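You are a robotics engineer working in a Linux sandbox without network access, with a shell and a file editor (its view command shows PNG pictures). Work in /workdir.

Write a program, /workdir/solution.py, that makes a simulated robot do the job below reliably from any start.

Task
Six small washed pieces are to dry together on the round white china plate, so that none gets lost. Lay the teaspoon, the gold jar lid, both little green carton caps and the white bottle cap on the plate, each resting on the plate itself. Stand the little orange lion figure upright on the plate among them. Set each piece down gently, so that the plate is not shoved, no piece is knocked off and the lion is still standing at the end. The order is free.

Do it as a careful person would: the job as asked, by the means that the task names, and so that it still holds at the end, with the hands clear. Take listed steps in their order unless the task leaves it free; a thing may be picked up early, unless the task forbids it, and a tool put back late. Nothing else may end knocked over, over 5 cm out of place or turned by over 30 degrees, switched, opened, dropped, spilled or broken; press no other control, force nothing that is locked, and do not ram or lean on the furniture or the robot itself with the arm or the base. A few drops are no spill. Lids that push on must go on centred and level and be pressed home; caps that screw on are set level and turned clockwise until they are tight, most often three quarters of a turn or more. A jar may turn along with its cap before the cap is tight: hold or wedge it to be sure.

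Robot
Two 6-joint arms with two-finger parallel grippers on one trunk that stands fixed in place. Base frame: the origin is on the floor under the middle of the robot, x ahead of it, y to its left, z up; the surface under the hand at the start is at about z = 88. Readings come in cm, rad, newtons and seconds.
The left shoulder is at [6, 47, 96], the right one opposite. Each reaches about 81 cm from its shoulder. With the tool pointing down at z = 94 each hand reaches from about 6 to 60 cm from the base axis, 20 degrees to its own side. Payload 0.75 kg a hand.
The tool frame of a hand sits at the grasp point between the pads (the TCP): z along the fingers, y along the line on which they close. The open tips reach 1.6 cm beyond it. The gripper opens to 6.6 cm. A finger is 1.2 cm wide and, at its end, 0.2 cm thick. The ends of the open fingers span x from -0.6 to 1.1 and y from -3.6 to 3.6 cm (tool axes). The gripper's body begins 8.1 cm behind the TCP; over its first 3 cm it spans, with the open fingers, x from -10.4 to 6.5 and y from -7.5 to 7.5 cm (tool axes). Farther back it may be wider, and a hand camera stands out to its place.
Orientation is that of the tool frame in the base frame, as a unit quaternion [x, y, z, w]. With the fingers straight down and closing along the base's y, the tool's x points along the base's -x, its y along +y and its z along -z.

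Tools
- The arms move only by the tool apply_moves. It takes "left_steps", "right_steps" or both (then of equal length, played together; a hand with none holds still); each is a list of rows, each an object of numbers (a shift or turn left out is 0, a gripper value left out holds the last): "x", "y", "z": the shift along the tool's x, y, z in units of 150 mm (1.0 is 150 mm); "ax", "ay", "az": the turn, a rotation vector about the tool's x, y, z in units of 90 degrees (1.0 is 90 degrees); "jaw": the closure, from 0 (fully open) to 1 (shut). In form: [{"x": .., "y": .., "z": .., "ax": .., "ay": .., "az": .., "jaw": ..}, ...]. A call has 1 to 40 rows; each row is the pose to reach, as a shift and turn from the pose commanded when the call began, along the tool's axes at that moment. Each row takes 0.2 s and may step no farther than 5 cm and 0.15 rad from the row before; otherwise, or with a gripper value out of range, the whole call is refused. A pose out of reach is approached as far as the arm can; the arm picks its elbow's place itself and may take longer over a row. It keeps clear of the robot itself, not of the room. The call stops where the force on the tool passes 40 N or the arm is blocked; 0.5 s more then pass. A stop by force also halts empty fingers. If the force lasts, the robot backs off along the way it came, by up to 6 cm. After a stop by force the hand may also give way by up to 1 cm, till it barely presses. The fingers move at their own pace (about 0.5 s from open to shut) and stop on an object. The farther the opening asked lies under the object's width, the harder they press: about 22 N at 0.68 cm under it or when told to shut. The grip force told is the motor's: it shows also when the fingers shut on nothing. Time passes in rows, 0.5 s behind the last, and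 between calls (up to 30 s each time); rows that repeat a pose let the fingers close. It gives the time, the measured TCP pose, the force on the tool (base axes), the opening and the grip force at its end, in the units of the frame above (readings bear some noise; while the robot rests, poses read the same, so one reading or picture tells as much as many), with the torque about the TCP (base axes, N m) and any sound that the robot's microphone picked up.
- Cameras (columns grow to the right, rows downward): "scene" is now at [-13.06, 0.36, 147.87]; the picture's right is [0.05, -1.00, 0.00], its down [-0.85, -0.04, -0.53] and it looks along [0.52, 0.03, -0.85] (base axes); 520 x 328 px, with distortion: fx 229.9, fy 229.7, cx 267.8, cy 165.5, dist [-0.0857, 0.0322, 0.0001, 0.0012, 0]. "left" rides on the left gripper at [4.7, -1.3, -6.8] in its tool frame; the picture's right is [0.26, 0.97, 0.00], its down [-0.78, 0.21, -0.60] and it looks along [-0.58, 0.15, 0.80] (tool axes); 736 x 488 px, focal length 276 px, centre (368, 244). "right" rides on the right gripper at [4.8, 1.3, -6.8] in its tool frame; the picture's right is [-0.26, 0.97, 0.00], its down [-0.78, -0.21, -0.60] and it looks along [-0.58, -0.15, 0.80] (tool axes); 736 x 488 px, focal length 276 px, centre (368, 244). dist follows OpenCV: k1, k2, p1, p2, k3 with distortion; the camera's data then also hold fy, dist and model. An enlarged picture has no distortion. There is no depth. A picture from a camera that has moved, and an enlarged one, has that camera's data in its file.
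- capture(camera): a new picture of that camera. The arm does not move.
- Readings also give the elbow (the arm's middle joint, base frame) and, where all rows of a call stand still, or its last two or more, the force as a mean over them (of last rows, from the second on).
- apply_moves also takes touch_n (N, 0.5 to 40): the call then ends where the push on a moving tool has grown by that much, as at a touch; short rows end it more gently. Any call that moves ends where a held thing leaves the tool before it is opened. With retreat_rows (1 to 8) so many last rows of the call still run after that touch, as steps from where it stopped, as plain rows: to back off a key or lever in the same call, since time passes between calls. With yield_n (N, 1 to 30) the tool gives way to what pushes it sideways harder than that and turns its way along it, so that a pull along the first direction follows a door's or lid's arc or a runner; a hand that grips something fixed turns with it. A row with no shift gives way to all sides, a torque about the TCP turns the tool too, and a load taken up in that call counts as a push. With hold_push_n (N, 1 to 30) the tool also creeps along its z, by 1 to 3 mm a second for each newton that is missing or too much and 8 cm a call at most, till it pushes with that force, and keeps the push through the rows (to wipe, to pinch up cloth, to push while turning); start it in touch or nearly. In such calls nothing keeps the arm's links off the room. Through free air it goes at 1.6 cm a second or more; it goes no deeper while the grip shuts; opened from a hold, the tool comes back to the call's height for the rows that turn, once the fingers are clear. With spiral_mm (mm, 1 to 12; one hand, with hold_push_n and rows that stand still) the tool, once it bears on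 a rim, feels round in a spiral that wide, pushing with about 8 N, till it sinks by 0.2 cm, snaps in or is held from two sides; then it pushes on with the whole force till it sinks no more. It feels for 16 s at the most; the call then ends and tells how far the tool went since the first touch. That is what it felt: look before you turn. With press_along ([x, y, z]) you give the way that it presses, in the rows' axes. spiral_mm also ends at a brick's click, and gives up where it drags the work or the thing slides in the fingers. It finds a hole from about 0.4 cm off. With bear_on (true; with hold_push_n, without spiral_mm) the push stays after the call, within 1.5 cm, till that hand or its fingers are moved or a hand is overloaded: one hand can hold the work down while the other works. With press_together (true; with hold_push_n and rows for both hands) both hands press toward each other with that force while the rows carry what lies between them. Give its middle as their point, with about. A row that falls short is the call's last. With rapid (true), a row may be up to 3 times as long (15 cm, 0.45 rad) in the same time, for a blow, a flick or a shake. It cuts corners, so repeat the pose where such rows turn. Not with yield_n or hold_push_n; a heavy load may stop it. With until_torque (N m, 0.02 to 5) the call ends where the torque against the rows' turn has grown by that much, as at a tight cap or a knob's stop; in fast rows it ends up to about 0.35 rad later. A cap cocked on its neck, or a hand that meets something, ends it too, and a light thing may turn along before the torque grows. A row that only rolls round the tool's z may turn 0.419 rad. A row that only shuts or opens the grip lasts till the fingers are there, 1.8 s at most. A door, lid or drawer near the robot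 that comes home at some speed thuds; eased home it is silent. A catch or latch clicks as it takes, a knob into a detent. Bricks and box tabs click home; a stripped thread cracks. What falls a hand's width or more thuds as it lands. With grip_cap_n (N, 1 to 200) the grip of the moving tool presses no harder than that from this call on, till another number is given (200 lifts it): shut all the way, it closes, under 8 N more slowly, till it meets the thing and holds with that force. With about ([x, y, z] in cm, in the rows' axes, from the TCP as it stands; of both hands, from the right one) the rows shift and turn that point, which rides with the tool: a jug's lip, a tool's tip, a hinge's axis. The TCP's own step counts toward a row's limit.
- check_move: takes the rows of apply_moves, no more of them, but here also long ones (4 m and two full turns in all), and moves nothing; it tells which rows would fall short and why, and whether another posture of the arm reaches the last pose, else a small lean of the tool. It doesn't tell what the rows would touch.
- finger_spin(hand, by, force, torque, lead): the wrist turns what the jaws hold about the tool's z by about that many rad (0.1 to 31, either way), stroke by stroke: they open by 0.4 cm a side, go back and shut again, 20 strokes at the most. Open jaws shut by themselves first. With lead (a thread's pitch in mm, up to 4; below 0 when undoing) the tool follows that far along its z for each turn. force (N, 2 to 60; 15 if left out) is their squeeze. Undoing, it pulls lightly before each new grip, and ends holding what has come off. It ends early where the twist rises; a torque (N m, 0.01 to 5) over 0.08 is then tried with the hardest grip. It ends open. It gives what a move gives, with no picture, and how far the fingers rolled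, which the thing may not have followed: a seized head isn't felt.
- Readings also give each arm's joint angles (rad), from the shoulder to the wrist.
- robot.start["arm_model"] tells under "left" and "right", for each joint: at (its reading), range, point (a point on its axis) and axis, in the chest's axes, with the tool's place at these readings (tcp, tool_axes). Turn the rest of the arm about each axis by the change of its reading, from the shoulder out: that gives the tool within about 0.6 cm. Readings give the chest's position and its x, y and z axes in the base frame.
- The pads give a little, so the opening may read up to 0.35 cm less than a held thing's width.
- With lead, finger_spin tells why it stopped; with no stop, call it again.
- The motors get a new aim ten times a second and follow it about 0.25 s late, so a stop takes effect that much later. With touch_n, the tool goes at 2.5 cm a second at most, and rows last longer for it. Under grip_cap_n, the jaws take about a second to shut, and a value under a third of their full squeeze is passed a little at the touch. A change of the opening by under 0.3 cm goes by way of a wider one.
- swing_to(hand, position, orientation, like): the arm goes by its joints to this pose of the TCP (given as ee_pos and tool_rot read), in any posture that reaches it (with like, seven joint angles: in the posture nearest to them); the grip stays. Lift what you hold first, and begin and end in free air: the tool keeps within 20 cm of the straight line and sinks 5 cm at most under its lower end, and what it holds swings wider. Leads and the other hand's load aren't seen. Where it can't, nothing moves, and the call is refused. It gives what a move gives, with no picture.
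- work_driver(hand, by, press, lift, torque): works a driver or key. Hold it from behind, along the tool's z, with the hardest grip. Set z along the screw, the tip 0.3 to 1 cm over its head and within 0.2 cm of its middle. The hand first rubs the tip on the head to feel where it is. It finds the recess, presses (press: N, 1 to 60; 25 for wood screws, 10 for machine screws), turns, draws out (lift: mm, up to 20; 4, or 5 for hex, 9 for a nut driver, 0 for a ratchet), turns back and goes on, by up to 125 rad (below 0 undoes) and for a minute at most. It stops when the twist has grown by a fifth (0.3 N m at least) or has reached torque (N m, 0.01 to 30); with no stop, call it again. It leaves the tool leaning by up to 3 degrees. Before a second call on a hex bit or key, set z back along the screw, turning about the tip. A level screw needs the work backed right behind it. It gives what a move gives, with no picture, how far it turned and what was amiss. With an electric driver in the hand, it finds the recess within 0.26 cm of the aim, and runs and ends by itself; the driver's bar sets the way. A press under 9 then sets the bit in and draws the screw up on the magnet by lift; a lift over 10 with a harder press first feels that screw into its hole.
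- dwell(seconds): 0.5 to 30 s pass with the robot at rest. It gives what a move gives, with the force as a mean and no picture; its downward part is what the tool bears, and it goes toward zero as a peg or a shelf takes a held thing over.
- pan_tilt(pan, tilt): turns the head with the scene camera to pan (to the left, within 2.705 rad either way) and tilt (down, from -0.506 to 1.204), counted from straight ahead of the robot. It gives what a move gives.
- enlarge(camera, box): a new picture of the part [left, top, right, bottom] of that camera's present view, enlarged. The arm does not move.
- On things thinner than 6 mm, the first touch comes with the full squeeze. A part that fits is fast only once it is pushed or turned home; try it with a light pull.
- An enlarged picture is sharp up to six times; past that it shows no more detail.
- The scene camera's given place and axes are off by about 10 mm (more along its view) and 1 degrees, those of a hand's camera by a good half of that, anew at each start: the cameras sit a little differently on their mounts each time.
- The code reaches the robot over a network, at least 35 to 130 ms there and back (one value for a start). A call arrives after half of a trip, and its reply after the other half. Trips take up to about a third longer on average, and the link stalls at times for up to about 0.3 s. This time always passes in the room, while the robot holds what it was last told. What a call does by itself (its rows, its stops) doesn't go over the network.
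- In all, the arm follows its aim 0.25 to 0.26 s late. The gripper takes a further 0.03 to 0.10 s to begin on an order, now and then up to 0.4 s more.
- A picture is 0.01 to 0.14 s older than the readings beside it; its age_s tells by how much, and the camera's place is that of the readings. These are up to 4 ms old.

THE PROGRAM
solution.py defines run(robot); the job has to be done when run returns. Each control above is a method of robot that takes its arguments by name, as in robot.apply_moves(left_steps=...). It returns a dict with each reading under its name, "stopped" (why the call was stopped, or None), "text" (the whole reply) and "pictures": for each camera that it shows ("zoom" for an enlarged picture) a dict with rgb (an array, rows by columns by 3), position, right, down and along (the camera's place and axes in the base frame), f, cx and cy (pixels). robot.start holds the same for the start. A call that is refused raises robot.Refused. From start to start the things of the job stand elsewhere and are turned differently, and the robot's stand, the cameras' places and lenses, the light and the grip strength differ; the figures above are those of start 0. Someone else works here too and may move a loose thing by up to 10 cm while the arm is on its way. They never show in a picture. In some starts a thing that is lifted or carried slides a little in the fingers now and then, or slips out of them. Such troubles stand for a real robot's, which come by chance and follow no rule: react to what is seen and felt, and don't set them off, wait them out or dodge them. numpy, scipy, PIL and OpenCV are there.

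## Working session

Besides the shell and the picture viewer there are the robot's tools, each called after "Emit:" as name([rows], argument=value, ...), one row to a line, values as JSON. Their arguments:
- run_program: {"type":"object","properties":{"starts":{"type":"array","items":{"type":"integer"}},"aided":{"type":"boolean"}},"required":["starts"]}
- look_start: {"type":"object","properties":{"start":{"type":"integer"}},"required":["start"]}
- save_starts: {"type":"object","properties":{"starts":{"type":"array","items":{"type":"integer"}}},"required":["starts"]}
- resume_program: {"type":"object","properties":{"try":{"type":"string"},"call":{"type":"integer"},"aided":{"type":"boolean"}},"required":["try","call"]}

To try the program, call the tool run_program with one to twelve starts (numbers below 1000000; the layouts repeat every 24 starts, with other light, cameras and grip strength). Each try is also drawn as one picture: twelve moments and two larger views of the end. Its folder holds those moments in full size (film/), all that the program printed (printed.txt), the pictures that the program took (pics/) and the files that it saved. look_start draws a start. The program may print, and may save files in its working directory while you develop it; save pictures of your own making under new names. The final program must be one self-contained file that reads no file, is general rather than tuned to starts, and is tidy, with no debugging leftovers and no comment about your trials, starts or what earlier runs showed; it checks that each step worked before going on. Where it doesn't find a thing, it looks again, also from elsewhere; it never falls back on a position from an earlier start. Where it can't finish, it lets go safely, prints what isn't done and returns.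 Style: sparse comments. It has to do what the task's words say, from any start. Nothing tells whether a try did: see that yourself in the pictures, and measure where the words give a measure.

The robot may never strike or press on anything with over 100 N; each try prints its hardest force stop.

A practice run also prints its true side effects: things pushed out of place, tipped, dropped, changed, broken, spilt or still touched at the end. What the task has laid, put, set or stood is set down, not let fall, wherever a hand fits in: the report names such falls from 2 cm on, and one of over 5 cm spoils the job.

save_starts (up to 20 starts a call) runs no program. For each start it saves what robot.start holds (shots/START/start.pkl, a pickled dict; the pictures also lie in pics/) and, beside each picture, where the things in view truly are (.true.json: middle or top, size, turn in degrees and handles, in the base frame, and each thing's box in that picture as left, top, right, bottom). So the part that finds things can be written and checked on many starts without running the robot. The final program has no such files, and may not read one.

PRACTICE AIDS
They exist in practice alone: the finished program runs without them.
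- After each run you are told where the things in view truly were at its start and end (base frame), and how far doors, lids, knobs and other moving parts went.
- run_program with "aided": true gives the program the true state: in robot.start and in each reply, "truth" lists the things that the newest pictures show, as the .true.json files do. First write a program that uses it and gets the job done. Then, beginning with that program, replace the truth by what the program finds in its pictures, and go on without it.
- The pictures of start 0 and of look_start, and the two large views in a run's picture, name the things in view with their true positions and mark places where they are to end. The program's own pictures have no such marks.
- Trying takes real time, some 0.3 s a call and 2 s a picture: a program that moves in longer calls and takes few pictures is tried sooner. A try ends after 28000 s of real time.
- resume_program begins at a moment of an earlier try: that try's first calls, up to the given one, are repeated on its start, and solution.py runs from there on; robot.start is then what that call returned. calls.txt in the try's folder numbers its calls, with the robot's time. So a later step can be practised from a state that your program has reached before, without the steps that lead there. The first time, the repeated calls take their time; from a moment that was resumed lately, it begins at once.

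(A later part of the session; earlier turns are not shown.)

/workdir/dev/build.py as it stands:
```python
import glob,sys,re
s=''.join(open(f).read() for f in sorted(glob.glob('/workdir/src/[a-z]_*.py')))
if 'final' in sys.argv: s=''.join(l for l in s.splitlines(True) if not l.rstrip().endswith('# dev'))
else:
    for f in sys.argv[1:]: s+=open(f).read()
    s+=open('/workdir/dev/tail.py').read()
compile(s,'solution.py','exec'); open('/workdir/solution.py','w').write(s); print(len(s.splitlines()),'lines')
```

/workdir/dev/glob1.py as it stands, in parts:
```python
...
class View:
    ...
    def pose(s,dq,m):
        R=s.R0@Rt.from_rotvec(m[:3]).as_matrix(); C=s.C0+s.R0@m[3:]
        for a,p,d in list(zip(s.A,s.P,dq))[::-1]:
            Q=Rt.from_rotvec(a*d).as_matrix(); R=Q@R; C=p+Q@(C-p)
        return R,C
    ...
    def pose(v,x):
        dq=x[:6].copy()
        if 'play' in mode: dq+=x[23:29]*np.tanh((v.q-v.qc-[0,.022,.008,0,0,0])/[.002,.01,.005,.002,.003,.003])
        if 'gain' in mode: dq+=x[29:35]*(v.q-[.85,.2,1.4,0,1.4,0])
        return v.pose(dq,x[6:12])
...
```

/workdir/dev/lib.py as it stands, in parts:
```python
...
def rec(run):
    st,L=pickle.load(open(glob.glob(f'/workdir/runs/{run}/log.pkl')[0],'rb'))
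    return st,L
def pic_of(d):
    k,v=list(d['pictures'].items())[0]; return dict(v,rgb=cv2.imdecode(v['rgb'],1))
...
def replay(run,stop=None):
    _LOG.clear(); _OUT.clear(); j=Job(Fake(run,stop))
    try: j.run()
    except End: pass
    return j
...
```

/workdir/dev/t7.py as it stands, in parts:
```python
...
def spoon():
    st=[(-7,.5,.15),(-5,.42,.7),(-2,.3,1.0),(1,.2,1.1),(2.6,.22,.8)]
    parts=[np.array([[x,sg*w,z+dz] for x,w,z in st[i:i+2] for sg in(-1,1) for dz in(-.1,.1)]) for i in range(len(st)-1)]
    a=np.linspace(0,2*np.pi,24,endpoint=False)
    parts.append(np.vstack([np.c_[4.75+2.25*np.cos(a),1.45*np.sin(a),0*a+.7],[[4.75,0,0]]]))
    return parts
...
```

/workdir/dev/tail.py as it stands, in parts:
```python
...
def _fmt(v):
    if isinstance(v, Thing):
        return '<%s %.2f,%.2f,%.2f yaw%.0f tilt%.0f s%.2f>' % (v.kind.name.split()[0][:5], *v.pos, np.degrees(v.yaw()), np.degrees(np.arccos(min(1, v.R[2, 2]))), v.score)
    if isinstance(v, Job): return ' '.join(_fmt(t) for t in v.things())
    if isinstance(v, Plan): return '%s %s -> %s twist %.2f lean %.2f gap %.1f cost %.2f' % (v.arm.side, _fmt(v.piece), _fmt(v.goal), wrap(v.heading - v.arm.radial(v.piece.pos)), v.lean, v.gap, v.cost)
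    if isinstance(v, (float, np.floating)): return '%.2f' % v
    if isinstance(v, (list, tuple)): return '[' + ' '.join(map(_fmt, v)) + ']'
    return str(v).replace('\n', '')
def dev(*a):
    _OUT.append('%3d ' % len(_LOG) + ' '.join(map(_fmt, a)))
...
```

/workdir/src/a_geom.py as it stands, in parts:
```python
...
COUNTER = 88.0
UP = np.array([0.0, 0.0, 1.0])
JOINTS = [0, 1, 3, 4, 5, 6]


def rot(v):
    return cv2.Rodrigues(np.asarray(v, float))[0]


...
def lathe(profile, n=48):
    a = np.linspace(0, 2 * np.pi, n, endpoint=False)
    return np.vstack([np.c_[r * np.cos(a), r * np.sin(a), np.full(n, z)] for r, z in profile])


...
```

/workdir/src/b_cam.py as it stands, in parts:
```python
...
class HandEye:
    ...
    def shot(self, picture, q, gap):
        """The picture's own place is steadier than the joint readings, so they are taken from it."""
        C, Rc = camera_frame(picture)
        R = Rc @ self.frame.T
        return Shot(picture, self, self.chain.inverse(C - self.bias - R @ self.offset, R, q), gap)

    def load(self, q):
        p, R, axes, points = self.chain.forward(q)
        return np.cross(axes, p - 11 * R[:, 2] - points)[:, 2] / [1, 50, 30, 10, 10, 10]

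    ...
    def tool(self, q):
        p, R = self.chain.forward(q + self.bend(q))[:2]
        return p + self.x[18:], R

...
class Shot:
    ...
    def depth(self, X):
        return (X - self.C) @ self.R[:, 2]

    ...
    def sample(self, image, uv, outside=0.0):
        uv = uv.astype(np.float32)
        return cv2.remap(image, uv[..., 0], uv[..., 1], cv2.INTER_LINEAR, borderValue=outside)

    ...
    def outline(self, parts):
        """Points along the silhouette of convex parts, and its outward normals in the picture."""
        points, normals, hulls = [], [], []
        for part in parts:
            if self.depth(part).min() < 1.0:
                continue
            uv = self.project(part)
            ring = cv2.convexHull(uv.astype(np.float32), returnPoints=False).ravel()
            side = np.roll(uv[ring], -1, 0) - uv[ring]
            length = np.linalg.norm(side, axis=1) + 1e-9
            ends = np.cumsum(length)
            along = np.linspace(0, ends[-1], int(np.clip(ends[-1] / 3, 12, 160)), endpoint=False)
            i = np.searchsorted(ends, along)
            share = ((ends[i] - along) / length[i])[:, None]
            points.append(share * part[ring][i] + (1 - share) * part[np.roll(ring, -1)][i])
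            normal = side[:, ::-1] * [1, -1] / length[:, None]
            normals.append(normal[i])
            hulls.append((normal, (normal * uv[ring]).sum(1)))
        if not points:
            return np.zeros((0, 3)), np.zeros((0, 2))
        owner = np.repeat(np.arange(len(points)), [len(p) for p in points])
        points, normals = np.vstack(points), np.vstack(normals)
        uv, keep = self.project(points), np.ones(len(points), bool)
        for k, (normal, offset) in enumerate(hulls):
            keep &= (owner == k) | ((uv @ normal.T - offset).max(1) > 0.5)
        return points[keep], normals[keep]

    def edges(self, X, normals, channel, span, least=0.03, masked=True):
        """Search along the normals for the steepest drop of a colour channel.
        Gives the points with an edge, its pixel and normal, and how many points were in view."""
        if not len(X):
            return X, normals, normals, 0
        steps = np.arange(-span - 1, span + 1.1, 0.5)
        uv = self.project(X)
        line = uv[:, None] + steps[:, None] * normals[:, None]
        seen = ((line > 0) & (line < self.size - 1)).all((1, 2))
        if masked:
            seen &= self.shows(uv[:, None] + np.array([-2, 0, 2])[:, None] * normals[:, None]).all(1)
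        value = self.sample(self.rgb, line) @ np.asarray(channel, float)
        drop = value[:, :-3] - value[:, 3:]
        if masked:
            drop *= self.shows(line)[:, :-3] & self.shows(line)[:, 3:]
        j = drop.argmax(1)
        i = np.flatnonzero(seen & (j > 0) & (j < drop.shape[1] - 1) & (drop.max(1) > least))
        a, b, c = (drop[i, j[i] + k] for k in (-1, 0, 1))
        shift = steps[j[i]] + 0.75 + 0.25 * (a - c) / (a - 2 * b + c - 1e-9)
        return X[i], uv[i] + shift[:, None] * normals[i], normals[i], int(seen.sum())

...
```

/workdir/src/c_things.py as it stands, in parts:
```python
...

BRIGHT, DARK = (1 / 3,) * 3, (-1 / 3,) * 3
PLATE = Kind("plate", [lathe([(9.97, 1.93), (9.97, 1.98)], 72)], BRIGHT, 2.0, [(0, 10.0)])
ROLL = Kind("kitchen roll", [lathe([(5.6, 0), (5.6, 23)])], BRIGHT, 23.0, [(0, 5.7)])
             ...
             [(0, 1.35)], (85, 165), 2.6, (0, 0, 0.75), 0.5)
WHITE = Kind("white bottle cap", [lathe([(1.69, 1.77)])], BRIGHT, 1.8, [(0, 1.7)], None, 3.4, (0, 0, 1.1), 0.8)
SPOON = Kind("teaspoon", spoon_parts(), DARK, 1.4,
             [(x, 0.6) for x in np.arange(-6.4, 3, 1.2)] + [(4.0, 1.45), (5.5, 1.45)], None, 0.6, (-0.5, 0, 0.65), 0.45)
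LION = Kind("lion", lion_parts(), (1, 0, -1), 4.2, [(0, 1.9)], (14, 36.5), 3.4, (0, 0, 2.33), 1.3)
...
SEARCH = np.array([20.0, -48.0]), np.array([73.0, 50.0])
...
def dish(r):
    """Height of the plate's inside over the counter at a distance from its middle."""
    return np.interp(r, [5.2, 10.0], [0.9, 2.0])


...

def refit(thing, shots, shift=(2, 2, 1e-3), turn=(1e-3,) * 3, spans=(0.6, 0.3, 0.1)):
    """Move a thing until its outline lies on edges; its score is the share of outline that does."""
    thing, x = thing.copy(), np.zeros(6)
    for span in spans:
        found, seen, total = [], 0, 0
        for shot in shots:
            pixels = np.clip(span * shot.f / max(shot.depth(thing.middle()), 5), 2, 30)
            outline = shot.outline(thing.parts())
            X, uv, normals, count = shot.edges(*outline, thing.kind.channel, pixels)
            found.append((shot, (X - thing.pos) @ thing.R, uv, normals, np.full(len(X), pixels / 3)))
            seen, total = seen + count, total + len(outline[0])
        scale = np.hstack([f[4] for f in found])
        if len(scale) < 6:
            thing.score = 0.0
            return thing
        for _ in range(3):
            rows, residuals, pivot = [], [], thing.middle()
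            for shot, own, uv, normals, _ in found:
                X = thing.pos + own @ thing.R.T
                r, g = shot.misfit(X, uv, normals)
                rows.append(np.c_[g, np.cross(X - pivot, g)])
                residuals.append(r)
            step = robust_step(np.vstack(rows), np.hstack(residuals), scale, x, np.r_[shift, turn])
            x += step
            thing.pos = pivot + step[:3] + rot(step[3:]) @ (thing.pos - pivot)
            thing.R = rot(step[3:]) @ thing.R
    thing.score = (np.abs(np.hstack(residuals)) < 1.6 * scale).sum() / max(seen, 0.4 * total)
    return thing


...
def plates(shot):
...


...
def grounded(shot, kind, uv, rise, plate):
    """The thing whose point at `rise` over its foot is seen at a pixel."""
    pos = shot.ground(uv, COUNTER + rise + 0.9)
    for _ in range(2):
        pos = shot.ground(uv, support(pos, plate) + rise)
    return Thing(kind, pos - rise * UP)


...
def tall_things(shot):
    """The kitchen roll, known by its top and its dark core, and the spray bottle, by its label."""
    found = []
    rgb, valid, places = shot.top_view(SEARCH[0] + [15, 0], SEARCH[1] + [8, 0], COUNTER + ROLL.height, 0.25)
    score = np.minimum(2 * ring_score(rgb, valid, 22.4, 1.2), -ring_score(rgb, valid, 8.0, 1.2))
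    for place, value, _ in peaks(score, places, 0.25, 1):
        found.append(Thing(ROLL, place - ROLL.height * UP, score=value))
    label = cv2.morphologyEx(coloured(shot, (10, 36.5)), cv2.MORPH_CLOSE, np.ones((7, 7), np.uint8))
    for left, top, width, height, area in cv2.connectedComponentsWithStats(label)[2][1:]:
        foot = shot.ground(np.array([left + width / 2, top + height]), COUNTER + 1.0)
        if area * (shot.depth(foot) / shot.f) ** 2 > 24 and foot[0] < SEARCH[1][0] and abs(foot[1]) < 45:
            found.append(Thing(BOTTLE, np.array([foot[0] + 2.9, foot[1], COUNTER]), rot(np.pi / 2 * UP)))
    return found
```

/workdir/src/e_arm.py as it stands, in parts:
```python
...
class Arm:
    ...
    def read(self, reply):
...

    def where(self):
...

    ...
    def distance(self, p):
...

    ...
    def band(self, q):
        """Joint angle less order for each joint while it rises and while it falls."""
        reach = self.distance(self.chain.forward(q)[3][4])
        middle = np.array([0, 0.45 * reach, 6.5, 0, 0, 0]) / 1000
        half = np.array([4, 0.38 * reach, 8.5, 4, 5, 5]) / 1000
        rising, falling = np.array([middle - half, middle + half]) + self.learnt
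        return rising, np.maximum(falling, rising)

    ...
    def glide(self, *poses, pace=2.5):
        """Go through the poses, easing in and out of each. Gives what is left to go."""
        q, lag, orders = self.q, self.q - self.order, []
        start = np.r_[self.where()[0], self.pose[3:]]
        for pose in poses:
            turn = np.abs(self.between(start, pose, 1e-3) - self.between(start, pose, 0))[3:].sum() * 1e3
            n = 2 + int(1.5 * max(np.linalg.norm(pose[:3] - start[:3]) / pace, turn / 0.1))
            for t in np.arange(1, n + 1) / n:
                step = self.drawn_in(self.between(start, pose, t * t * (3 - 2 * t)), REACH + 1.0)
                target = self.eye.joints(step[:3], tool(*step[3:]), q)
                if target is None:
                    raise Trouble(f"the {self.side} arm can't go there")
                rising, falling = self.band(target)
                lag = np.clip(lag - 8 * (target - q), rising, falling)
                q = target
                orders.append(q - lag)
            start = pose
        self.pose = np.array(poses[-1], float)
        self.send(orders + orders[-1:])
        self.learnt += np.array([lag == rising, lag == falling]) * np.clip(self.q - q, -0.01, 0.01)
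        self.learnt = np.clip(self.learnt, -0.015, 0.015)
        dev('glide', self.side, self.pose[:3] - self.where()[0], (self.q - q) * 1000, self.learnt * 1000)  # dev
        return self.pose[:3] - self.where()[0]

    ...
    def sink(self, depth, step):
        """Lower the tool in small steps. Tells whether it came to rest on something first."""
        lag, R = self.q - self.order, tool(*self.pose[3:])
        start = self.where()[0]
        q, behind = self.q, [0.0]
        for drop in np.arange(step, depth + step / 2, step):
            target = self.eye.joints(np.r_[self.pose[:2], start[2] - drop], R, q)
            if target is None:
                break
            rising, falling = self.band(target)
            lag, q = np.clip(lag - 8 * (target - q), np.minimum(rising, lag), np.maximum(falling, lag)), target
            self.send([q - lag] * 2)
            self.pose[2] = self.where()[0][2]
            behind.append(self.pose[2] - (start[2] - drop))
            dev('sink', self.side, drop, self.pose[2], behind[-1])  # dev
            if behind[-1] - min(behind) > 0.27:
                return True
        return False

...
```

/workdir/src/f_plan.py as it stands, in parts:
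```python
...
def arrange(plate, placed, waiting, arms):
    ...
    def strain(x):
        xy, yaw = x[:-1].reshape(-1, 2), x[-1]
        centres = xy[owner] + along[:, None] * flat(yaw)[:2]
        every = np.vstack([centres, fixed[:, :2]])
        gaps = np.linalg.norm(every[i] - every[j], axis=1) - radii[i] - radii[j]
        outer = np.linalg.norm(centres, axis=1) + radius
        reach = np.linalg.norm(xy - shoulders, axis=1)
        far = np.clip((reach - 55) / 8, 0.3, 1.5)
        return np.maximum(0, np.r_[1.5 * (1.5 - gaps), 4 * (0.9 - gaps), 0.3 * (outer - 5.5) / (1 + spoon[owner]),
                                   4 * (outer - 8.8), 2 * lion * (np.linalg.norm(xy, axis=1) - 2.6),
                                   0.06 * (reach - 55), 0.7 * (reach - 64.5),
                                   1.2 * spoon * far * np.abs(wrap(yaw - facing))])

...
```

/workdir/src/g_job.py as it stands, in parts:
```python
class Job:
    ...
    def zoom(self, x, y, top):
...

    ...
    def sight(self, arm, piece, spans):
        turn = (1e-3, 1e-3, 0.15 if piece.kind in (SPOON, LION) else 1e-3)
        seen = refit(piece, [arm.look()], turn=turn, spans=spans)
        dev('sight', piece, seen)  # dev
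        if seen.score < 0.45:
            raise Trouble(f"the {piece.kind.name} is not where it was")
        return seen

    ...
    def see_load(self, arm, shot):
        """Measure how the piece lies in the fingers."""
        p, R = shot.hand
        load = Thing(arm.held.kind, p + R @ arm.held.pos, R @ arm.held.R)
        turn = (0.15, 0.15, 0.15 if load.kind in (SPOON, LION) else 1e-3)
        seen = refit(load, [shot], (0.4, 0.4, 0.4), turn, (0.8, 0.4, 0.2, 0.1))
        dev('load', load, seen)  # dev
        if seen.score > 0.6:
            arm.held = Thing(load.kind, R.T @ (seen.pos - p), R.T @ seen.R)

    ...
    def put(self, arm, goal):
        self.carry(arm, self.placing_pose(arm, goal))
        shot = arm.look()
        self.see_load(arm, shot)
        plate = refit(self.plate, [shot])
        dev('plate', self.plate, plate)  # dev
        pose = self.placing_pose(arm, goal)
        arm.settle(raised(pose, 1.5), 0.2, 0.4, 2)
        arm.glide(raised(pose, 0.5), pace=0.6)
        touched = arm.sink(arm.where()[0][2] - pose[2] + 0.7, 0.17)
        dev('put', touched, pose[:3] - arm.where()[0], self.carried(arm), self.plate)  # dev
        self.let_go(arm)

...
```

View /workdir/dev/m1.png

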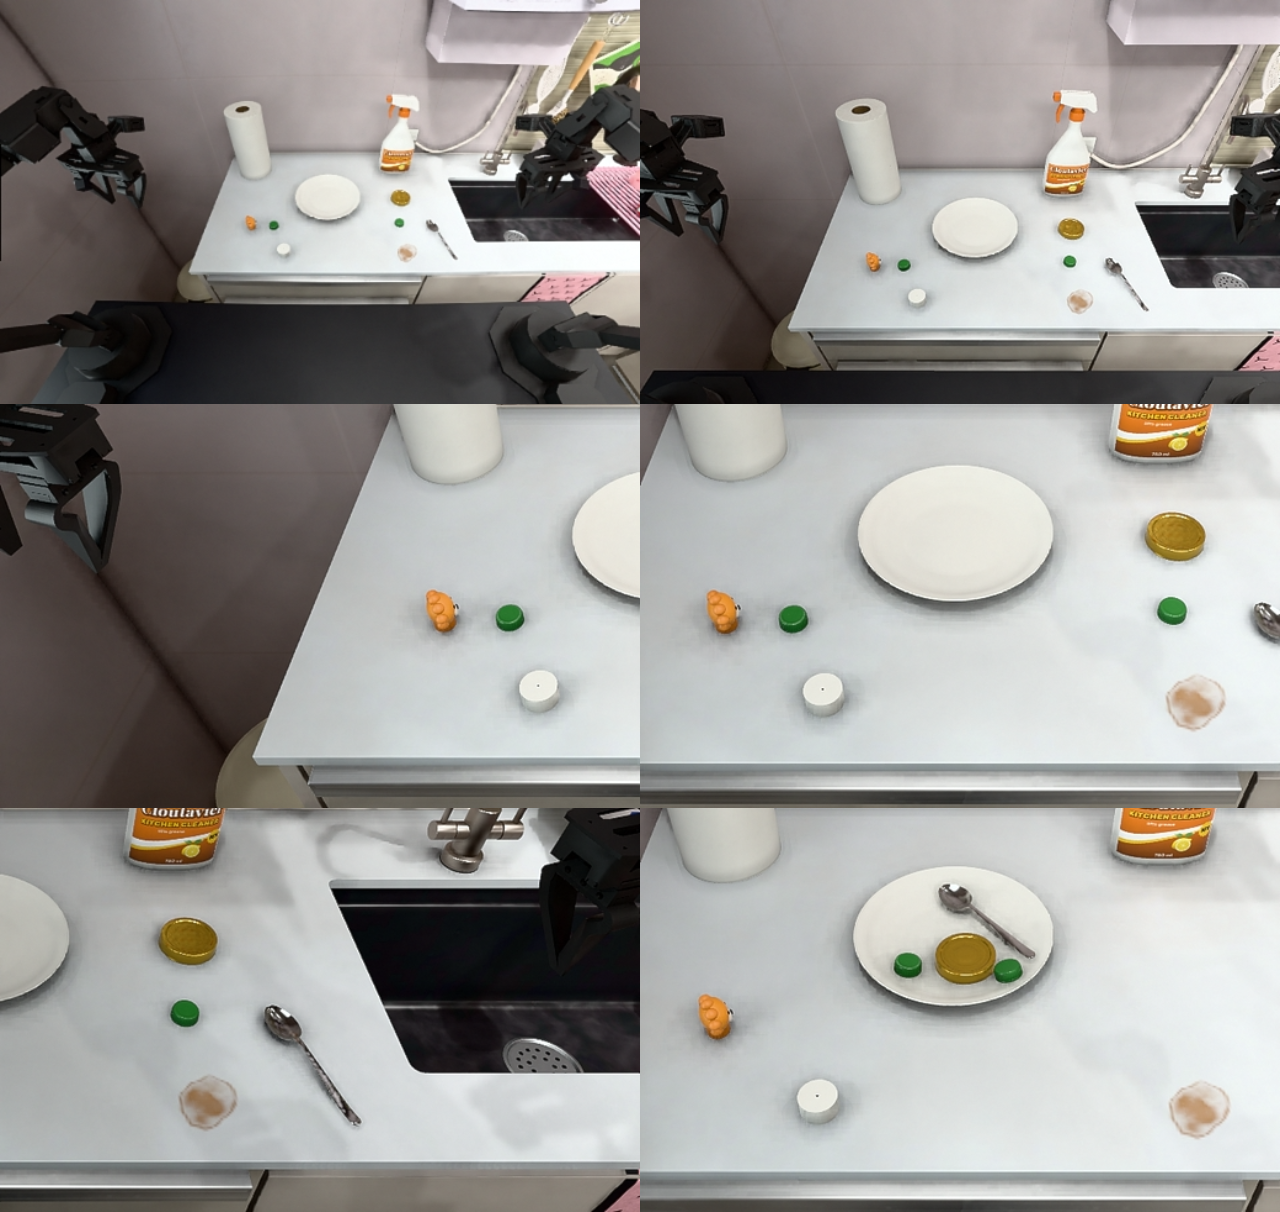

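```bash
cd /workdir; grep -e glide -e sink -e put -e grasp runs/008_start7/dev.txt | sed -n 15,75p | cut -c1-175; cat dev/t12.py dev/t13.py
```

```text
 36 glide right [-0.01  0.01 -0.1 ] [ 0.98  1.19 -4.96 -2.93  6.32 -2.15] [[ 2.3   0.45  0.    3.16  1.71  2.96] [ 0.23  0.   -1.98 -7.53  0.   -1.47]]
 38 glide right [-0.07 -0.06  0.08] [ 1.66  6.71 -1.88  0.08  2.73  4.55] [[ 2.3   0.45  0.    3.25  4.43  7.51] [ 1.89  6.71 -3.86 -7.44  0.   -1.47]]
 43 glide right [0.07 0.05 0.15] [-1.13  0.39  3.81  3.05 -0.98 -3.2 ] [[ 1.17  0.84  0.    6.3   4.43  7.51] [ 1.89  6.71 -0.05 -4.39 -0.98 -4.66]]
 45 glide right [0.03 0.03 0.07] [-0.38  1.24 -0.46  0.7   2.52 -6.3 ] [[  1.17   2.09  -0.46   7.     4.43   1.21] [  1.89   6.71  -0.05  -3.69   1.54 -10.97]]
 47 glide right [ 0.04  0.01 -0.  ] [ 0.51 -0.75  0.76 -1.23  1.32  5.54] [[ 1.69  1.34  0.3   5.77  4.43  6.75] [ 1.89  6.71 -0.05 -4.92  2.86 -5.42]]
 48 sink right 0.35 89.96 -0.04
 48 grasp [ 0.02 -0.    0.04] [ 50.25 -21.88  90.     0.52   0.4 ]
 50 glide right [-0.14  0.14  0.  ] [-2.49  0.76 -0.6  -4.25 -1.88  4.56] [[ 1.69  1.34  0.3   1.52  2.55 11.32] [ 1.89  7.47 -0.65 -9.17  2.86 -0.86]]
 51 glide right [-0.06 -0.02  0.12] [ -1.34   8.63 -13.15   2.86  11.06  -2.72] [[  0.35   9.97   0.3    4.38  12.55   8.59] [  1.89   7.47 -10.65  -6.31   2.86  -3.58]]
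 53 glide right [ 0.02 -0.04  0.01] [ 1.57  1.08 -1.76 -3.09  0.93 -0.84] [[  1.92   9.97  -1.46   1.29  12.55   7.75] [  1.89   8.55 -10.65  -9.4    3.79  -4.42]]
 54 glide right [-0.18  0.15 -0.19] [ -5.43  -7.48   9.43   5.92 -10.69  -6.85] [[  1.92   2.49   7.97   7.21  12.55   0.91] [ -3.54   8.55 -10.65  -3.48  -6.21 -11.27]]
 55 sink right 0.17 91.33 -0.31
 56 sink right 0.34 91.31 -0.16
 57 sink right 0.51 91.21 -0.09
 58 sink right 0.68 91.14 0.01
 58 put True [-0.09 -0.05 -0.02] <gold 46.85,-0.53,89.29 yaw19 tilt1 s0.00> <plate 50.26,0.98,88.00 yaw0 tilt0 s1.00>
 61 glide right [-0.09 -0.08 -0.14] [ 0.57 -1.24 -0.28 -3.1  -6.24  2.2 ] [[  1.92   2.49   7.69   4.11   6.31   3.11] [ -2.96   7.31 -10.93  -6.58 -12.45  -9.07]]
 62 glide right [ 0.   -0.07 -0.09] [ 0.83 -3.46 -0.71  2.59 -3.43  0.41] [[  1.92   2.49   6.98   6.7    2.88   3.52] [ -2.13   3.85 -11.64  -3.99 -15.    -8.66]]
 67 glide right [-0.01  0.11 -0.27] [ -4.31  -5.65  -5.47   5.44  10.51 -10.39] [[ -2.39  -3.16   1.51  12.14  12.88  -6.48] [ -2.13   3.85 -15.     1.45  -5.   -15.  ]]
 69 glide right [-0.01 -0.03 -0.03] [-0.64 -0.73 -0.27  3.93 -1.01  0.97] [[ -2.39  -3.89   1.25  15.    11.87  -5.51] [ -2.78   3.85 -15.     5.38  -6.01 -15.  ]]
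 71 glide right [-0.02 -0.04 -0.01] [ 1.28  0.37 -0.01 -3.66 -1.89  5.24] [[ -2.39  -3.52   1.24  11.34   9.98  -0.28] [ -1.5    3.85 -15.     1.72  -7.9  -15.  ]]
 72 sink right 0.36 89.92 -0.07
 72 grasp [0.04 0.03 0.07] [ 33.98 -30.58  89.99   0.37   0.5 ]
 74 glide right [0.25 0.13 0.4 ] [ 3.3   2.16 10.97 -8.64 -4.45  4.37] [[  0.91  -3.52   1.24   2.7    5.53   4.09] [ -1.5    6.01  -5.    -6.92 -12.35 -10.63]]
 75 glide right [-0.03  0.1   0.57] [-2.67  7.81  1.93  4.53 -0.93  1.61] [[ -1.76   4.29   1.24   7.23   4.6    5.71] [ -1.5    6.01  -3.07  -2.39 -13.28  -9.02]]
 77 glide right [-0.02  0.06  0.01] [ 1.49 -2.73  5.77 -8.34 -4.23  5.04] [[ -1.76   1.56   1.24  -1.12   0.37  10.74] [ -1.5    6.01   2.7  -10.74 -15.    -3.98]]
 78 glide right [0.25 0.06 0.23] [ 1.49  1.18  2.12  2.08  9.5  -2.88] [[-1.76  2.73  3.35  0.97  9.87  7.86] [-1.5   6.01  2.7  -8.66 -5.5  -6.86]]
 79 sink right 0.17 91.89 -0.01
 80 sink right 0.34 91.76 0.03
 81 sink right 0.51 91.45 -0.11
 82 sink right 0.68 91.36 -0.03
 83 sink right 0.85 91.15 -0.07
 84 sink right 1.02 90.98 -0.07
 84 put False [-0.1   0.02  0.82] <teasp 52.77,-2.35,88.74 yaw40 tilt2 s0.00> <plate 50.25,0.98,88.00 yaw0 tilt0 s1.00>
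 87 glide right [-0.09 -0.29 -0.22] [  1.48   3.23 -10.11   3.06  -4.43  -0.57] [[-0.29  2.73  3.35  4.03  5.45  7.29] [-1.5   9.24 -7.3  -5.6  -9.92 -7.43]]
 88 glide right [ 0.13  0.01 -0.08] [-1.17 -7.46  2.29  2.59 -1.43 -1.59] [[ -0.29   2.73   3.35   6.62   4.02   5.7 ] [ -2.67   1.77  -7.3   -3.   -11.35  -9.02]]
 93 glide left [ 0.18 -0.07  0.07] [-0.02 -0.85  3.22  3.45  4.67 -0.66] [[ 2.35 -0.61  0.    6.54  9.45  3.61] [-0.24  5.7  -0.8  -4.67 -2.64 -7.12]]
 95 glide left [ 0.02 -0.11  0.01] [-0.24 -0.27  0.33 -3.66  3.81  0.95] [[ 2.35 -0.88  0.33  2.88 13.26  4.56] [-0.24  5.7  -0.8  -8.33  1.17 -6.17]]
 97 glide left [ 0.07 -0.    0.2 ] [ 2.77  1.82  4.3  -4.67 -5.25  2.12] [[  5.12   0.94   4.64  -1.79   8.01   6.68] [ -0.24   5.7   -0.8  -13.01  -4.08  -4.05]]
 98 sink left 0.15 89.87 -0.07
 98 grasp [ 0.07 -0.01  0.07] [39.21 16.22 89.94 -1.05  0.15]
100 glide left [-0.03  0.03 -0.  ] [-2.23 -1.55  2.9   5.98 -6.35 -6.16] [[  5.12   0.94   4.64   4.19   1.66   0.52] [ -2.47   4.14   2.09  -7.02 -10.43 -10.21]]
101 glide left [-0.11 -0.18  0.01] [-2.94 -1.82  3.41 -1.85 -0.64  7.52] [[  2.19  -0.88   4.64   2.34   1.01   8.04] [ -2.47   4.14   5.5   -8.88 -11.08  -2.69]]
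103 glide left [ 0.01 -0.    0.12] [-0.61  3.71 -3.04  2.18  2.99 -3.41] [[ 1.57  2.83  4.64  4.52  4.01  4.62] [-2.47  4.14  2.46 -6.69 -8.08 -6.11]]
104 glide left [ 0.16 -0.08  0.39] [ 1.39  1.44  9.78 -0.82 -2.55 -2.42] [[  1.57   2.83  14.41   3.7    1.46   2.21] [ -2.47   4.14   2.46  -7.51 -10.63  -8.53]]
105 sink left 0.17 91.34 0.19
106 sink left 0.34 91.15 0.17
107 sink left 0.51 91.15 0.34
107 put True [-0.1   0.09  0.06] <green 45.99,5.37,89.38 yaw14 tilt1 s0.00> <plate 50.25,0.98,88.00 yaw0 tilt0 s1.00>
110 glide left [-0.03  0.04 -0.02] [ -0.64   5.3  -10.49   2.18   7.75   1.57] [[ 1.57  2.83 14.41  5.89  9.22  3.77] [-2.47  9.44 -7.54 -5.33 -2.88 -6.96]]
111 glide left [-0.08  0.07 -0.48] [  4.98 -11.27  -8.81  -2.93  -9.13   0.63] [[  1.57   2.83   5.6    2.95   0.09   4.41] [  2.51  -0.56 -15.    -8.26 -12.01  -6.32]]
116 glide right [0.19 0.26 0.04] [-0.09 -4.55  7.08 -4.27  5.91  3.98] [[-0.38 -1.82  3.35  2.35  9.93  9.68] [-2.67  1.77 -0.23 -7.28 -5.44 -5.05]]
118 glide right [ 0.03 -0.1   0.13] [ 1.91  2.2   1.79  0.74 -5.45 -7.04] [[  1.54   0.38   5.14   3.08   4.48   2.64] [ -2.67   1.77  -0.23  -6.54 -10.89 -12.09]]
120 glide right [ 0.04 -0.07 -0.11] [ 1.54  1.72 -7.47  0.81 11.31  1.55] [[  1.54   2.1   -2.33   3.89  14.48   4.18] [ -1.13   1.77  -0.23  -5.74  -0.89 -10.54]]
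121 sink right 0.46 90.00 0.06
121 grasp [-0.01  0.   -0.06] [ 40.43 -19.77  89.94   0.67   0.15]
123 glide right [-0.23 -0.22  0.07] [ -0.46   3.63  -1.67   2.79 -13.47  -1.43] [[  1.08   2.1   -2.33   6.68   4.48   2.76] [ -1.13   5.4   -1.9   -2.94 -10.89 -11.96]]
124 glide right [-0.07 -0.06 -0.07] [  0.4    5.54 -12.49  -1.69   7.29   5.23] [[  1.47   7.64  -2.33   4.99  11.77   7.99] [ -1.13   5.4  -11.9   -4.63  -3.6   -6.73]]
126 glide right [-0.    0.03 -0.  ] [-1.31 -3.89  7.28  2.66 -6.03 -7.63] [[  0.17   3.75  -2.33   7.65   5.74   0.36] [ -1.13   5.4  -11.9   -1.97  -9.63 -14.36]]
127 glide right [0.18 0.18 0.27] [ 1.69 -2.46 12.6  -4.34 -0.78  4.37] [[  1.86   1.29   7.67   3.31   4.96   4.74] [ -1.13   5.4  -11.9   -6.31 -10.41  -9.99]]
128 sink right 0.17 91.54 -0.03
from lib import *
for run in('008_start7','008_start9'):
    st,L=rec(run); T=[d['truth'] for n,k,d in L if d.get('truth')][-2]
    pl=[t for t in T if kind_of(t)=='plate'][0]
    for t in T:
        if kind_of(t) in('gold','green','spoon','white'): print(kind_of(t),'r %.1f'%apart(t['centre'],pl['centre']),t['centre'][2],t['foot_top_z'],t['tilt'])
np.set_printoptions(precision=0,formatter={'float':'{:4.0f}'.format})
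for i,h,n,dq,do,lag,d,r in lags('008_start7'):
    if 42<i<134: print(i,h[0],'%2d'%n,'dq',np.clip(dq*1e3,-99,99),'lag',lag*1e3,'d%.0f'%d,'fz',r[h+'_ft_force'][2])
from lib import *
st,L=rec('008_start7')
ims=[pic_of(L[i-1][2])['rgb'][:330,150:590] for i in (142,145,155,76,102,52)]
montage(ims,3,'m1.png')
```

```bash
cd /workdir/dev; python t12.py | sed -n 1,75p | cut -c1-130
```

```text
spoon r 3.8 89.6 [88.1, 91.0] 13
gold r 3.4 89.3 [88.6, 90.0] 0
green r 6.1 89.4 [88.5, 90.2] 9
green r 7.4 89.6 [88.5, 90.8] 20
white r 22.9 88.9 [88.0, 89.8] 0
spoon r 4.8 89.8 [88.6, 91.1] 6
gold r 2.6 89.3 [88.6, 90.0] 0
green r 25.0 88.5 [88.0, 89.1] 0
green r 11.4 88.5 [88.0, 89.1] 0
white r 22.1 88.9 [88.0, 89.8] 0
43 r 23 dq [  99   99  -99  -10  -99  -14] lag [  -3    4   15    2    4    0] d43 fz -1.2
45 r  8 dq [   0   58   99   -2  -99   -4] lag [   1    5   -2    3    7   -4] d43 fz 5.9
47 r  5 dq [   1   19   23   -2  -44   12] lag [  -2    4   -2    2    8    2] d43 fz 6.6
48 r  2 dq [   0    7    3    0   -9   -1] lag [   2    6   -3    1   10    6] d43 fz 5.8
49 r  2 dq [   0    0    0   -2   -1    1] lag [   2    6   -3   -1    9    7] d43 fz 5.8
50 r  8 dq [  -3  -45  -52   -1   94   -1] lag [   1   43   14   -2   -2    6] d43 fz -8.5
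51 r 19 dq [  99   99  -99    7   99   -7] lag [  -4   14    1    0    9    4] d54 fz -2.4
53 r  3 dq [   3  -10   44   -6  -52    2] lag [  -2   53   -3   -3    9    3] d54 fz 1.1
54 r  5 dq [  -7   -2   33    9  -40   -6] lag [   0    6    6    3   -2   -4] d53 fz 5.5
55 r  2 dq [   6    9   -4   -9   10    7] lag [  -2    8   12    0   -3   -4] d54 fz -2.9
56 r  2 dq [   0    3   -5   -1    2    4] lag [  -2   10    3   -1   13    0] d54 fz 1.2
57 r  2 dq [   0    2    0    0   -3    0] lag [  -2   10   -0   -1   15    0] d54 fz 2.0
58 r  2 dq [   0    2    0    0   -6    0] lag [  -2   11   -4   -1   13    0] d54 fz 4.0
59 r  1 dq [   0    0   -3   -2    0    0] lag [  -1   30    3    1    8   -4] d54 fz -3.1
60 r  2 dq [   1    0    0    2    6    0] lag [   0   30    3    3   14   -4] d54 fz -3.2
61 r  8 dq [  -1  -30  -99    1   99   -2] lag [   1   52    6    0    1   -2] d54 fz -2.2
62 r 32 dq [ -99  -99   99    6   99    5] lag [   2   20    5    3   -2   -1] d20 fz -1.7
67 r 15 dq [  99   99   99  -99  -99   99] lag [  -6   -2   -0    8    8  -12] d22 fz 8.0
69 r  8 dq [ -23   99   94  -42  -99   37] lag [   1   -2   -1   12    7  -11] d23 fz 6.7
71 r  5 dq [  -2   37   28  -28  -65   19] lag [   2   -2   -1    7    5   -5] d23 fz 7.1
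72 r  2 dq [  -1    9    9   -9  -16    7] lag [   3   -2    2    4    2   -3] d23 fz 8.3
73 r  2 dq [  -4    0    0    4    0  -10] lag [  -1   -2    2    8    2  -13] d23 fz 5.6
74 r  8 dq [   7  -77  -53   55   99  -60] lag [  -3   25   11   -1    1   -1] d23 fz -11.7
75 r 27 dq [  99   99  -99   99   99  -99] lag [  -6    8   12    3   -0    1] d54 fz -3.3
77 r  4 dq [   2   57  -99    2   99  -19] lag [  -2    5   18   -5   -5    6] d55 fz -3.4
78 r  5 dq [   0    7   24   10  -17   -7] lag [  -2    7    1   -3    5    3] d55 fz 5.2
79 r  2 dq [  -2    0    9    0  -20   -2] lag [   2    6    2   -1    6   -2] d55 fz 4.0
80 r  2 dq [  -2    0    5    0   -7   -2] lag [  -0    5    3   -1    4   -5] d55 fz 5.6
81 r  2 dq [   0    4    2    2   -3    0] lag [  -0    9    1    1    6   -5] d55 fz 6.0
82 r  2 dq [   0    2    0    0   -4    0] lag [  -0   10   -3    1    7   -5] d55 fz 5.1
83 r  2 dq [   0    0    7    0   -7    0] lag [  -0    9   -0    2    5   -5] d55 fz 6.7
84 r  2 dq [   0    3    0    0   -3    0] lag [  -0   11   -4    2    7   -5] d56 fz 5.3
85 r  1 dq [   0    2   -7    0    5    2] lag [  -2   31    3   -3   10    5] d56 fz -4.6
86 r  2 dq [   0    0   -2    0    5    0] lag [  -2   31    1   -3   15    5] d56 fz -4.2
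87 r  8 dq [   4  -91  -24    0   99    2] lag [  -4   54    8    0    0    2] d54 fz -8.2
88 r 32 dq [ -99  -99   99   25   99  -55] lag [   1   18    9    3   -1    1] d20 fz -4.4
93 l 24 dq [  99   99  -99   59  -99  -99] lag [  -2    2   14    3    4   -1] d43 fz -0.9
95 l  8 dq [   1   56   99   -3  -99   -7] lag [   1    2   -2   -1    8   -0] d43 fz 6.5
97 l  5 dq [   4   18   23    0  -44    0] lag [   1    4    3   -6    3    2] d43 fz 5.7
98 l  2 dq [  -2    5    0    5   -1    0] lag [   5    6    2   -6    7    4] d43 fz 3.5
99 l  2 dq [   0    2    0    0   -2    0] lag [   5    8    2   -6    5    4] d43 fz 4.8
100 l  8 dq [  -3  -46  -51    3   87   -3] lag [   2   39   17    0   -3   -4] d43 fz -9.9
101 l 12 dq [  62   99  -99  -15   99   33] lag [  -2    3   20   -2   -4    3] d55 fz -6.9
103 l  7 dq [  18   21  -21  -41   14   99] lag [  -2    7   17    1   -1   -0] d55 fz -5.7
104 l  5 dq [   2    0   42   -3  -37    1] lag [  -0   20   12   -0   -4   -3] d55 fz -2.6
105 l  2 dq [  -2    0    0    2   -9    2] lag [   1   15    7    1    2   -3] d55 fz 4.1
106 l  2 dq [   0    0    7    0  -12    0] lag [   1    9   10    1   -5   -3] d55 fz 6.4
107 l  2 dq [   0    0    0    0   -2    0] lag [   1    5    5    1   -2   -3] d55 fz 7.5
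108 l  1 dq [   0    0    0    0    2    0] lag [  -0   28   15   -0   -2   -3] d55 fz -6.5
109 l  2 dq [   0    0    1    1    0    0] lag [  -0   28   16    1   -2   -3] d55 fz 1.2
110 l  8 dq [   0  -83  -36    0   99    2] lag [  -2   54    7    2    4   -1] d54 fz -9.9
111 l 28 dq [ -99  -99   99   -5   99    7] lag [   7   15    4   -1   -5   -1] d19 fz 2.3
116 r 21 dq [  99   99  -99   -7  -99   -1] lag [  -4    1   15   -2    5    5] d41 fz -2.6
118 r  8 dq [   2   68   99    5  -99  -11] lag [  -2    3    3   -1   -1   -2] d41 fz 5.8
120 r  5 dq [   0   16   10    0  -19    9] lag [   3    5   -4   -0   11   -1] d41 fz 5.5
121 r  2 dq [  -2    3   11    0  -19   -2] lag [   2    5   -6    1   13   -1] d41 fz 6.7
122 r  2 dq [  -2    0    8    0  -14   -1] lag [   0    5    2    1   -1   -2] d41 fz 9.0
123 r  9 dq [   2  -50  -82    2   99    0] lag [  -3   39   13    3   -4   -2] d41 fz -9.1
124 r 15 dq [  99   99  -99   87   99  -99] lag [  -3   11    1    1    7    3] d55 fz -5.3
126 r 12 dq [  30  -12   62  -87  -60   99] lag [  -4    8    4    4    1   -5] d55 fz -0.5
127 r  5 dq [   3    4   34   -7  -26   12] lag [  -2    5    8   -1   -0   -0] d55 fz 5.8
128 r  2 dq [  -1    5   -2    3   -7   -2] lag [   4    6    7   -2    5    2] d55 fz 1.6
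129 r  2 dq [  -2    0    5    0  -10    0] lag [   2    5    5   -2    1    2] d55 fz 9.1
130 r  2 dq [   0    0    5    0   -6    0] lag [   2    5    6   -2   -0    2] d55 fz 9.2
131 r  2 dq [   0    0    0    0   -3    0] lag [   2    4    2   -2    2    2] d55 fz 8.2
```

```bash
cd /workdir; python - <<'E'
import re
def sub(f,a,b,n=1):
    s=open('src/'+f).read(); assert s.count(a)>=1,(f,a); open('src/'+f,'w').write(s.replace(a,b))
sub('c_things.py','np.interp(r, [5.2, 10.0], [0.9, 2.0])','np.interp(r, [6.3, 10.0], [0.62, 1.97])')
sub('c_things.py','COUNTER + rise + 0.9','COUNTER + rise + 0.6')
sub('c_things.py','foot[0] < SEARCH[1][0] and abs(foot[1]) < 45','45 < foot[0] < SEARCH[1][0] and abs(foot[1]) < 45')
sub('b_cam.py','''            if self.depth(part).min() < 1.0:
                continue
''','''            part = part[self.depth(part) > 1.0]
            if len(part) < 4:
                continue
''')
sub('b_cam.py','''            ends = np.cumsum(length)
            along = np.linspace(0, ends[-1], int(np.clip(ends[-1] / 3, 12, 160)), endpoint=False)
            i = np.searchsorted(ends, along)
            share = ((ends[i] - along) / length[i])[:, None]
''','''            stretch = length * self.depth(part[ring] + part[np.roll(ring, -1)] - self.C)
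            ends = np.cumsum(stretch)
            along = np.linspace(0, ends[-1], int(np.clip(length.sum() / 3, 12, 160)), endpoint=False)
            i = np.searchsorted(ends, along)
            share = ((ends[i] - along) / stretch[i])[:, None]
''')
sub('b_cam.py','''        value = self.sample(self.rgb, line) @ np.asarray(channel, float)
        drop = value[:, :-3] - value[:, 3:]
''','''        value = self.sample(self.rgb, line) @ np.asarray(channel or BRIGHT, float)
        drop = value[:, :-3] - value[:, 3:]
        if channel is EITHER:
            drop = np.maximum(drop, -0.6 * drop)
''')
sub('c_things.py','BRIGHT, DARK = (1 / 3,) * 3, (-1 / 3,) * 3\n','')
sub('a_geom.py','JOINTS = [0, 1, 3, 4, 5, 6]\n','JOINTS = [0, 1, 3, 4, 5, 6]\nBRIGHT, DARK, EITHER = (1 / 3,) * 3, (-1 / 3,) * 3, None\n')
sub('c_things.py','[lathe([(1.69, 1.77)])], BRIGHT','[lathe([(1.69, 1.77)])], EITHER')
sub('c_things.py','turn=(1e-3,) * 3, spans=(0.6, 0.3, 0.1)):','turn=(1e-3,) * 3, spans=(0.6, 0.3, 0.1), axes=np.eye(3)):')
sub('c_things.py','rows.append(np.c_[g, np.cross(X - pivot, g)])','rows.append(np.c_[g @ axes, np.cross(X - pivot, g) @ axes])')
sub('c_things.py','''            thing.pos = pivot + step[:3] + rot(step[3:]) @ (thing.pos - pivot)
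            thing.R = rot(step[3:]) @ thing.R
''','''            Q = rot(axes @ step[3:])
            thing.pos, thing.R = pivot + axes @ step[:3] + Q @ (thing.pos - pivot), Q @ thing.R
''')
sub('e_arm.py','''        middle = np.array([0, 0.45 * reach, 6.5, 0, 0, 0]) / 1000
        half = np.array([4, 0.38 * reach, 8.5, 4, 5, 5]) / 1000
''','''        middle = np.array([0, 0.52 * reach, 7, 0, 2.5, 0]) / 1000
        half = np.array([3, 0.42 * reach, 8, 2.5, 3, 3]) / 1000
''')
sub('e_arm.py','''        self.learnt += np.array([lag == rising, lag == falling]) * np.clip(self.q - q, -0.01, 0.01)
''','''        slid = np.array([lag == rising, lag == falling]) * [0.3, 0.4, 0.3, 0, 0, 0]
        self.learnt += slid * np.clip(self.q - q, -0.01, 0.01)
''')
sub('e_arm.py','''            lag, q = np.clip(lag - 8 * (target - q), np.minimum(rising, lag), np.maximum(falling, lag)), target
''','''            lag, q = np.clip(lag - 30 * (target - q), np.minimum(rising, lag), np.maximum(falling, lag)), target
''')
sub('e_arm.py','''            if behind[-1] - min(behind) > 0.27:
''','''            if behind[-1] - min(behind) > max(0.35, self.distance(start) ** 2 / 5500):
''')
sub('g_job.py','''        turn = (0.15, 0.15, 0.15 if load.kind in (SPOON, LION) else 1e-3)
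        seen = refit(load, [shot], (0.4, 0.4, 0.4), turn, (0.8, 0.4, 0.2, 0.1))
''','''        turn = (0.03, 0.2, {LION: 0.3, SPOON: 0.03}.get(load.kind, 1e-3))
        seen = refit(load, [shot], (0.5, 0.1, 0.4), turn, (0.8, 0.4, 0.2, 0.1), tool(arm.pose[3]))
''')
sub('g_job.py','''arm.sink(arm.where()[0][2] - pose[2] + 0.7, 0.17)''','''arm.sink(arm.where()[0][2] - pose[2] + 0.45, 0.2)''')
sub('g_job.py','''        if seen.score < 0.45:
''','''        if seen.score < 0.35:
''')
sub('g_job.py','''        plate = refit(self.plate, [shot])
        dev('plate', self.plate, plate)  # dev
''','''        plate = refit(self.plate, [shot])
        x, y = self.plate.pos[:2]
        wide = self.zoom((x - 20, x + 20), (y - 20, y + 20), COUNTER + 2)
        dev('plate', self.plate, plate, refit(self.plate, [wide]), list(plates(wide)))  # dev
''')
sub('f_plan.py','0.3 * (outer - 5.5) / (1 + spoon[owner]),','0.3 * (outer - 6.3) / (1 + spoon[owner]),')
sub('f_plan.py','(np.linalg.norm(xy, axis=1) - 2.6)','(np.linalg.norm(xy, axis=1) - 4.0)')
E
cd dev; cat > t15.py <<'E'
from lib import *
j=replay('008_start7',66)
st,L=rec('008_start7'); arm=j.arms[0]
w=[t for t in j.pieces if t.kind is WHITE][0]; print(_fmt(w))
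for i in (142,145,155,164,173,176,186,188,198,207,216):
    d=L[i-2][2]; arm.read(d); sh=arm.eye.shot(pic_of(L[i-1][2]),arm.q,arm.gap)
    print(i,_fmt(refit(w,[sh],spans=(0.9,0.5,0.25,0.1))),_fmt(refit(w,[sh],spans=(0.4,0.2,0.1))))
for i,a in ((52,1),(76,1),(102,0),(125,1)):
    arm=j.arms[a]; d=L[i-2][2]; arm.read(d); sh=arm.eye.shot(pic_of(L[i-1][2]),arm.q,arm.gap); print(i,_fmt(refit(j.plate,[sh])))
E
python t15.py; grep -A1 calibrated ../runs/008_start7/dev.txt | head -1 | tail -c 60
```

```text
diverged at 53 apply_moves enlarge
ion 39.01,21.96,88.00 yaw21 tilt0 s1.00> [0.27 0.22 0.14] 5Traceback (most recent call last):
  File "/workdir/dev/t15.py", line 4, in <module>
    w=[t for t in j.pieces if t.kind is WHITE][0]; print(_fmt(w))
                                                         ^^^^
NameError: name '_fmt' is not defined
```

```bash
cd /workdir/dev; echo 'fmt=_fmt; OUT=_OUT' >> lib.py; sed -i 's/_fmt/fmt/g; s/,66)/,50)/' t15.py; python t15.py; python -c "
from lib import *
j=replay('008_start7',43); print(OUT[-3][-60:]); print([o[-40:] for o in OUT if 'calibrated' in o])"
```

```text
<white 30.33,12.19,88.00 yaw0 tilt0 s1.00>
142 <white 30.32,12.15,88.00 yaw0 tilt0 s0.86> <white 30.32,12.15,88.00 yaw0 tilt0 s0.86>
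145 <white 30.32,12.15,88.00 yaw-0 tilt0 s0.84> <white 30.32,12.15,88.00 yaw-0 tilt0 s0.84>
155 <white 30.29,12.17,88.00 yaw-0 tilt0 s0.79> <white 30.30,12.17,88.00 yaw0 tilt0 s0.81>
164 <white 30.30,12.18,88.00 yaw0 tilt0 s0.66> <white 30.31,12.16,88.00 yaw-0 tilt0 s0.80>
173 <white 30.30,12.18,88.00 yaw-0 tilt0 s0.89> <white 30.30,12.18,88.00 yaw-0 tilt0 s0.89>
176 <white 30.29,12.14,88.00 yaw-0 tilt0 s0.75> <white 30.29,12.14,88.00 yaw-0 tilt0 s0.75>
186 <white 30.31,12.17,88.00 yaw-0 tilt0 s0.81> <white 30.31,12.17,88.00 yaw-0 tilt0 s0.84>
188 <white 30.32,12.10,88.00 yaw0 tilt0 s0.83> <white 30.32,12.10,88.00 yaw-0 tilt0 s0.84>
198 <white 30.30,12.18,88.00 yaw0 tilt0 s0.87> <white 30.30,12.18,88.00 yaw-0 tilt0 s0.89>
207 <white 30.31,12.14,88.00 yaw0 tilt0 s0.85> <white 30.31,12.14,88.00 yaw0 tilt0 s0.87>
216 <white 30.31,12.15,88.00 yaw0 tilt0 s0.82> <white 30.31,12.15,88.00 yaw-0 tilt0 s0.85>
52 <plate 50.29,0.99,88.00 yaw0 tilt0 s0.72>
76 <plate 50.23,0.94,88.00 yaw0 tilt0 s0.50>
102 <plate 50.24,0.93,88.00 yaw0 tilt0 s0.77>
125 <plate 50.29,0.96,88.00 yaw0 tilt0 s0.82>
lion 39.01,21.96,88.00 yaw22 tilt0 s1.00> [0.27 0.23 0.15] 5
['00 yaw22 tilt0 s1.00> [0.27 0.23 0.15] 5']
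```

```bash
cd /workdir/dev; python build.py
```

```text
1243 lines
```

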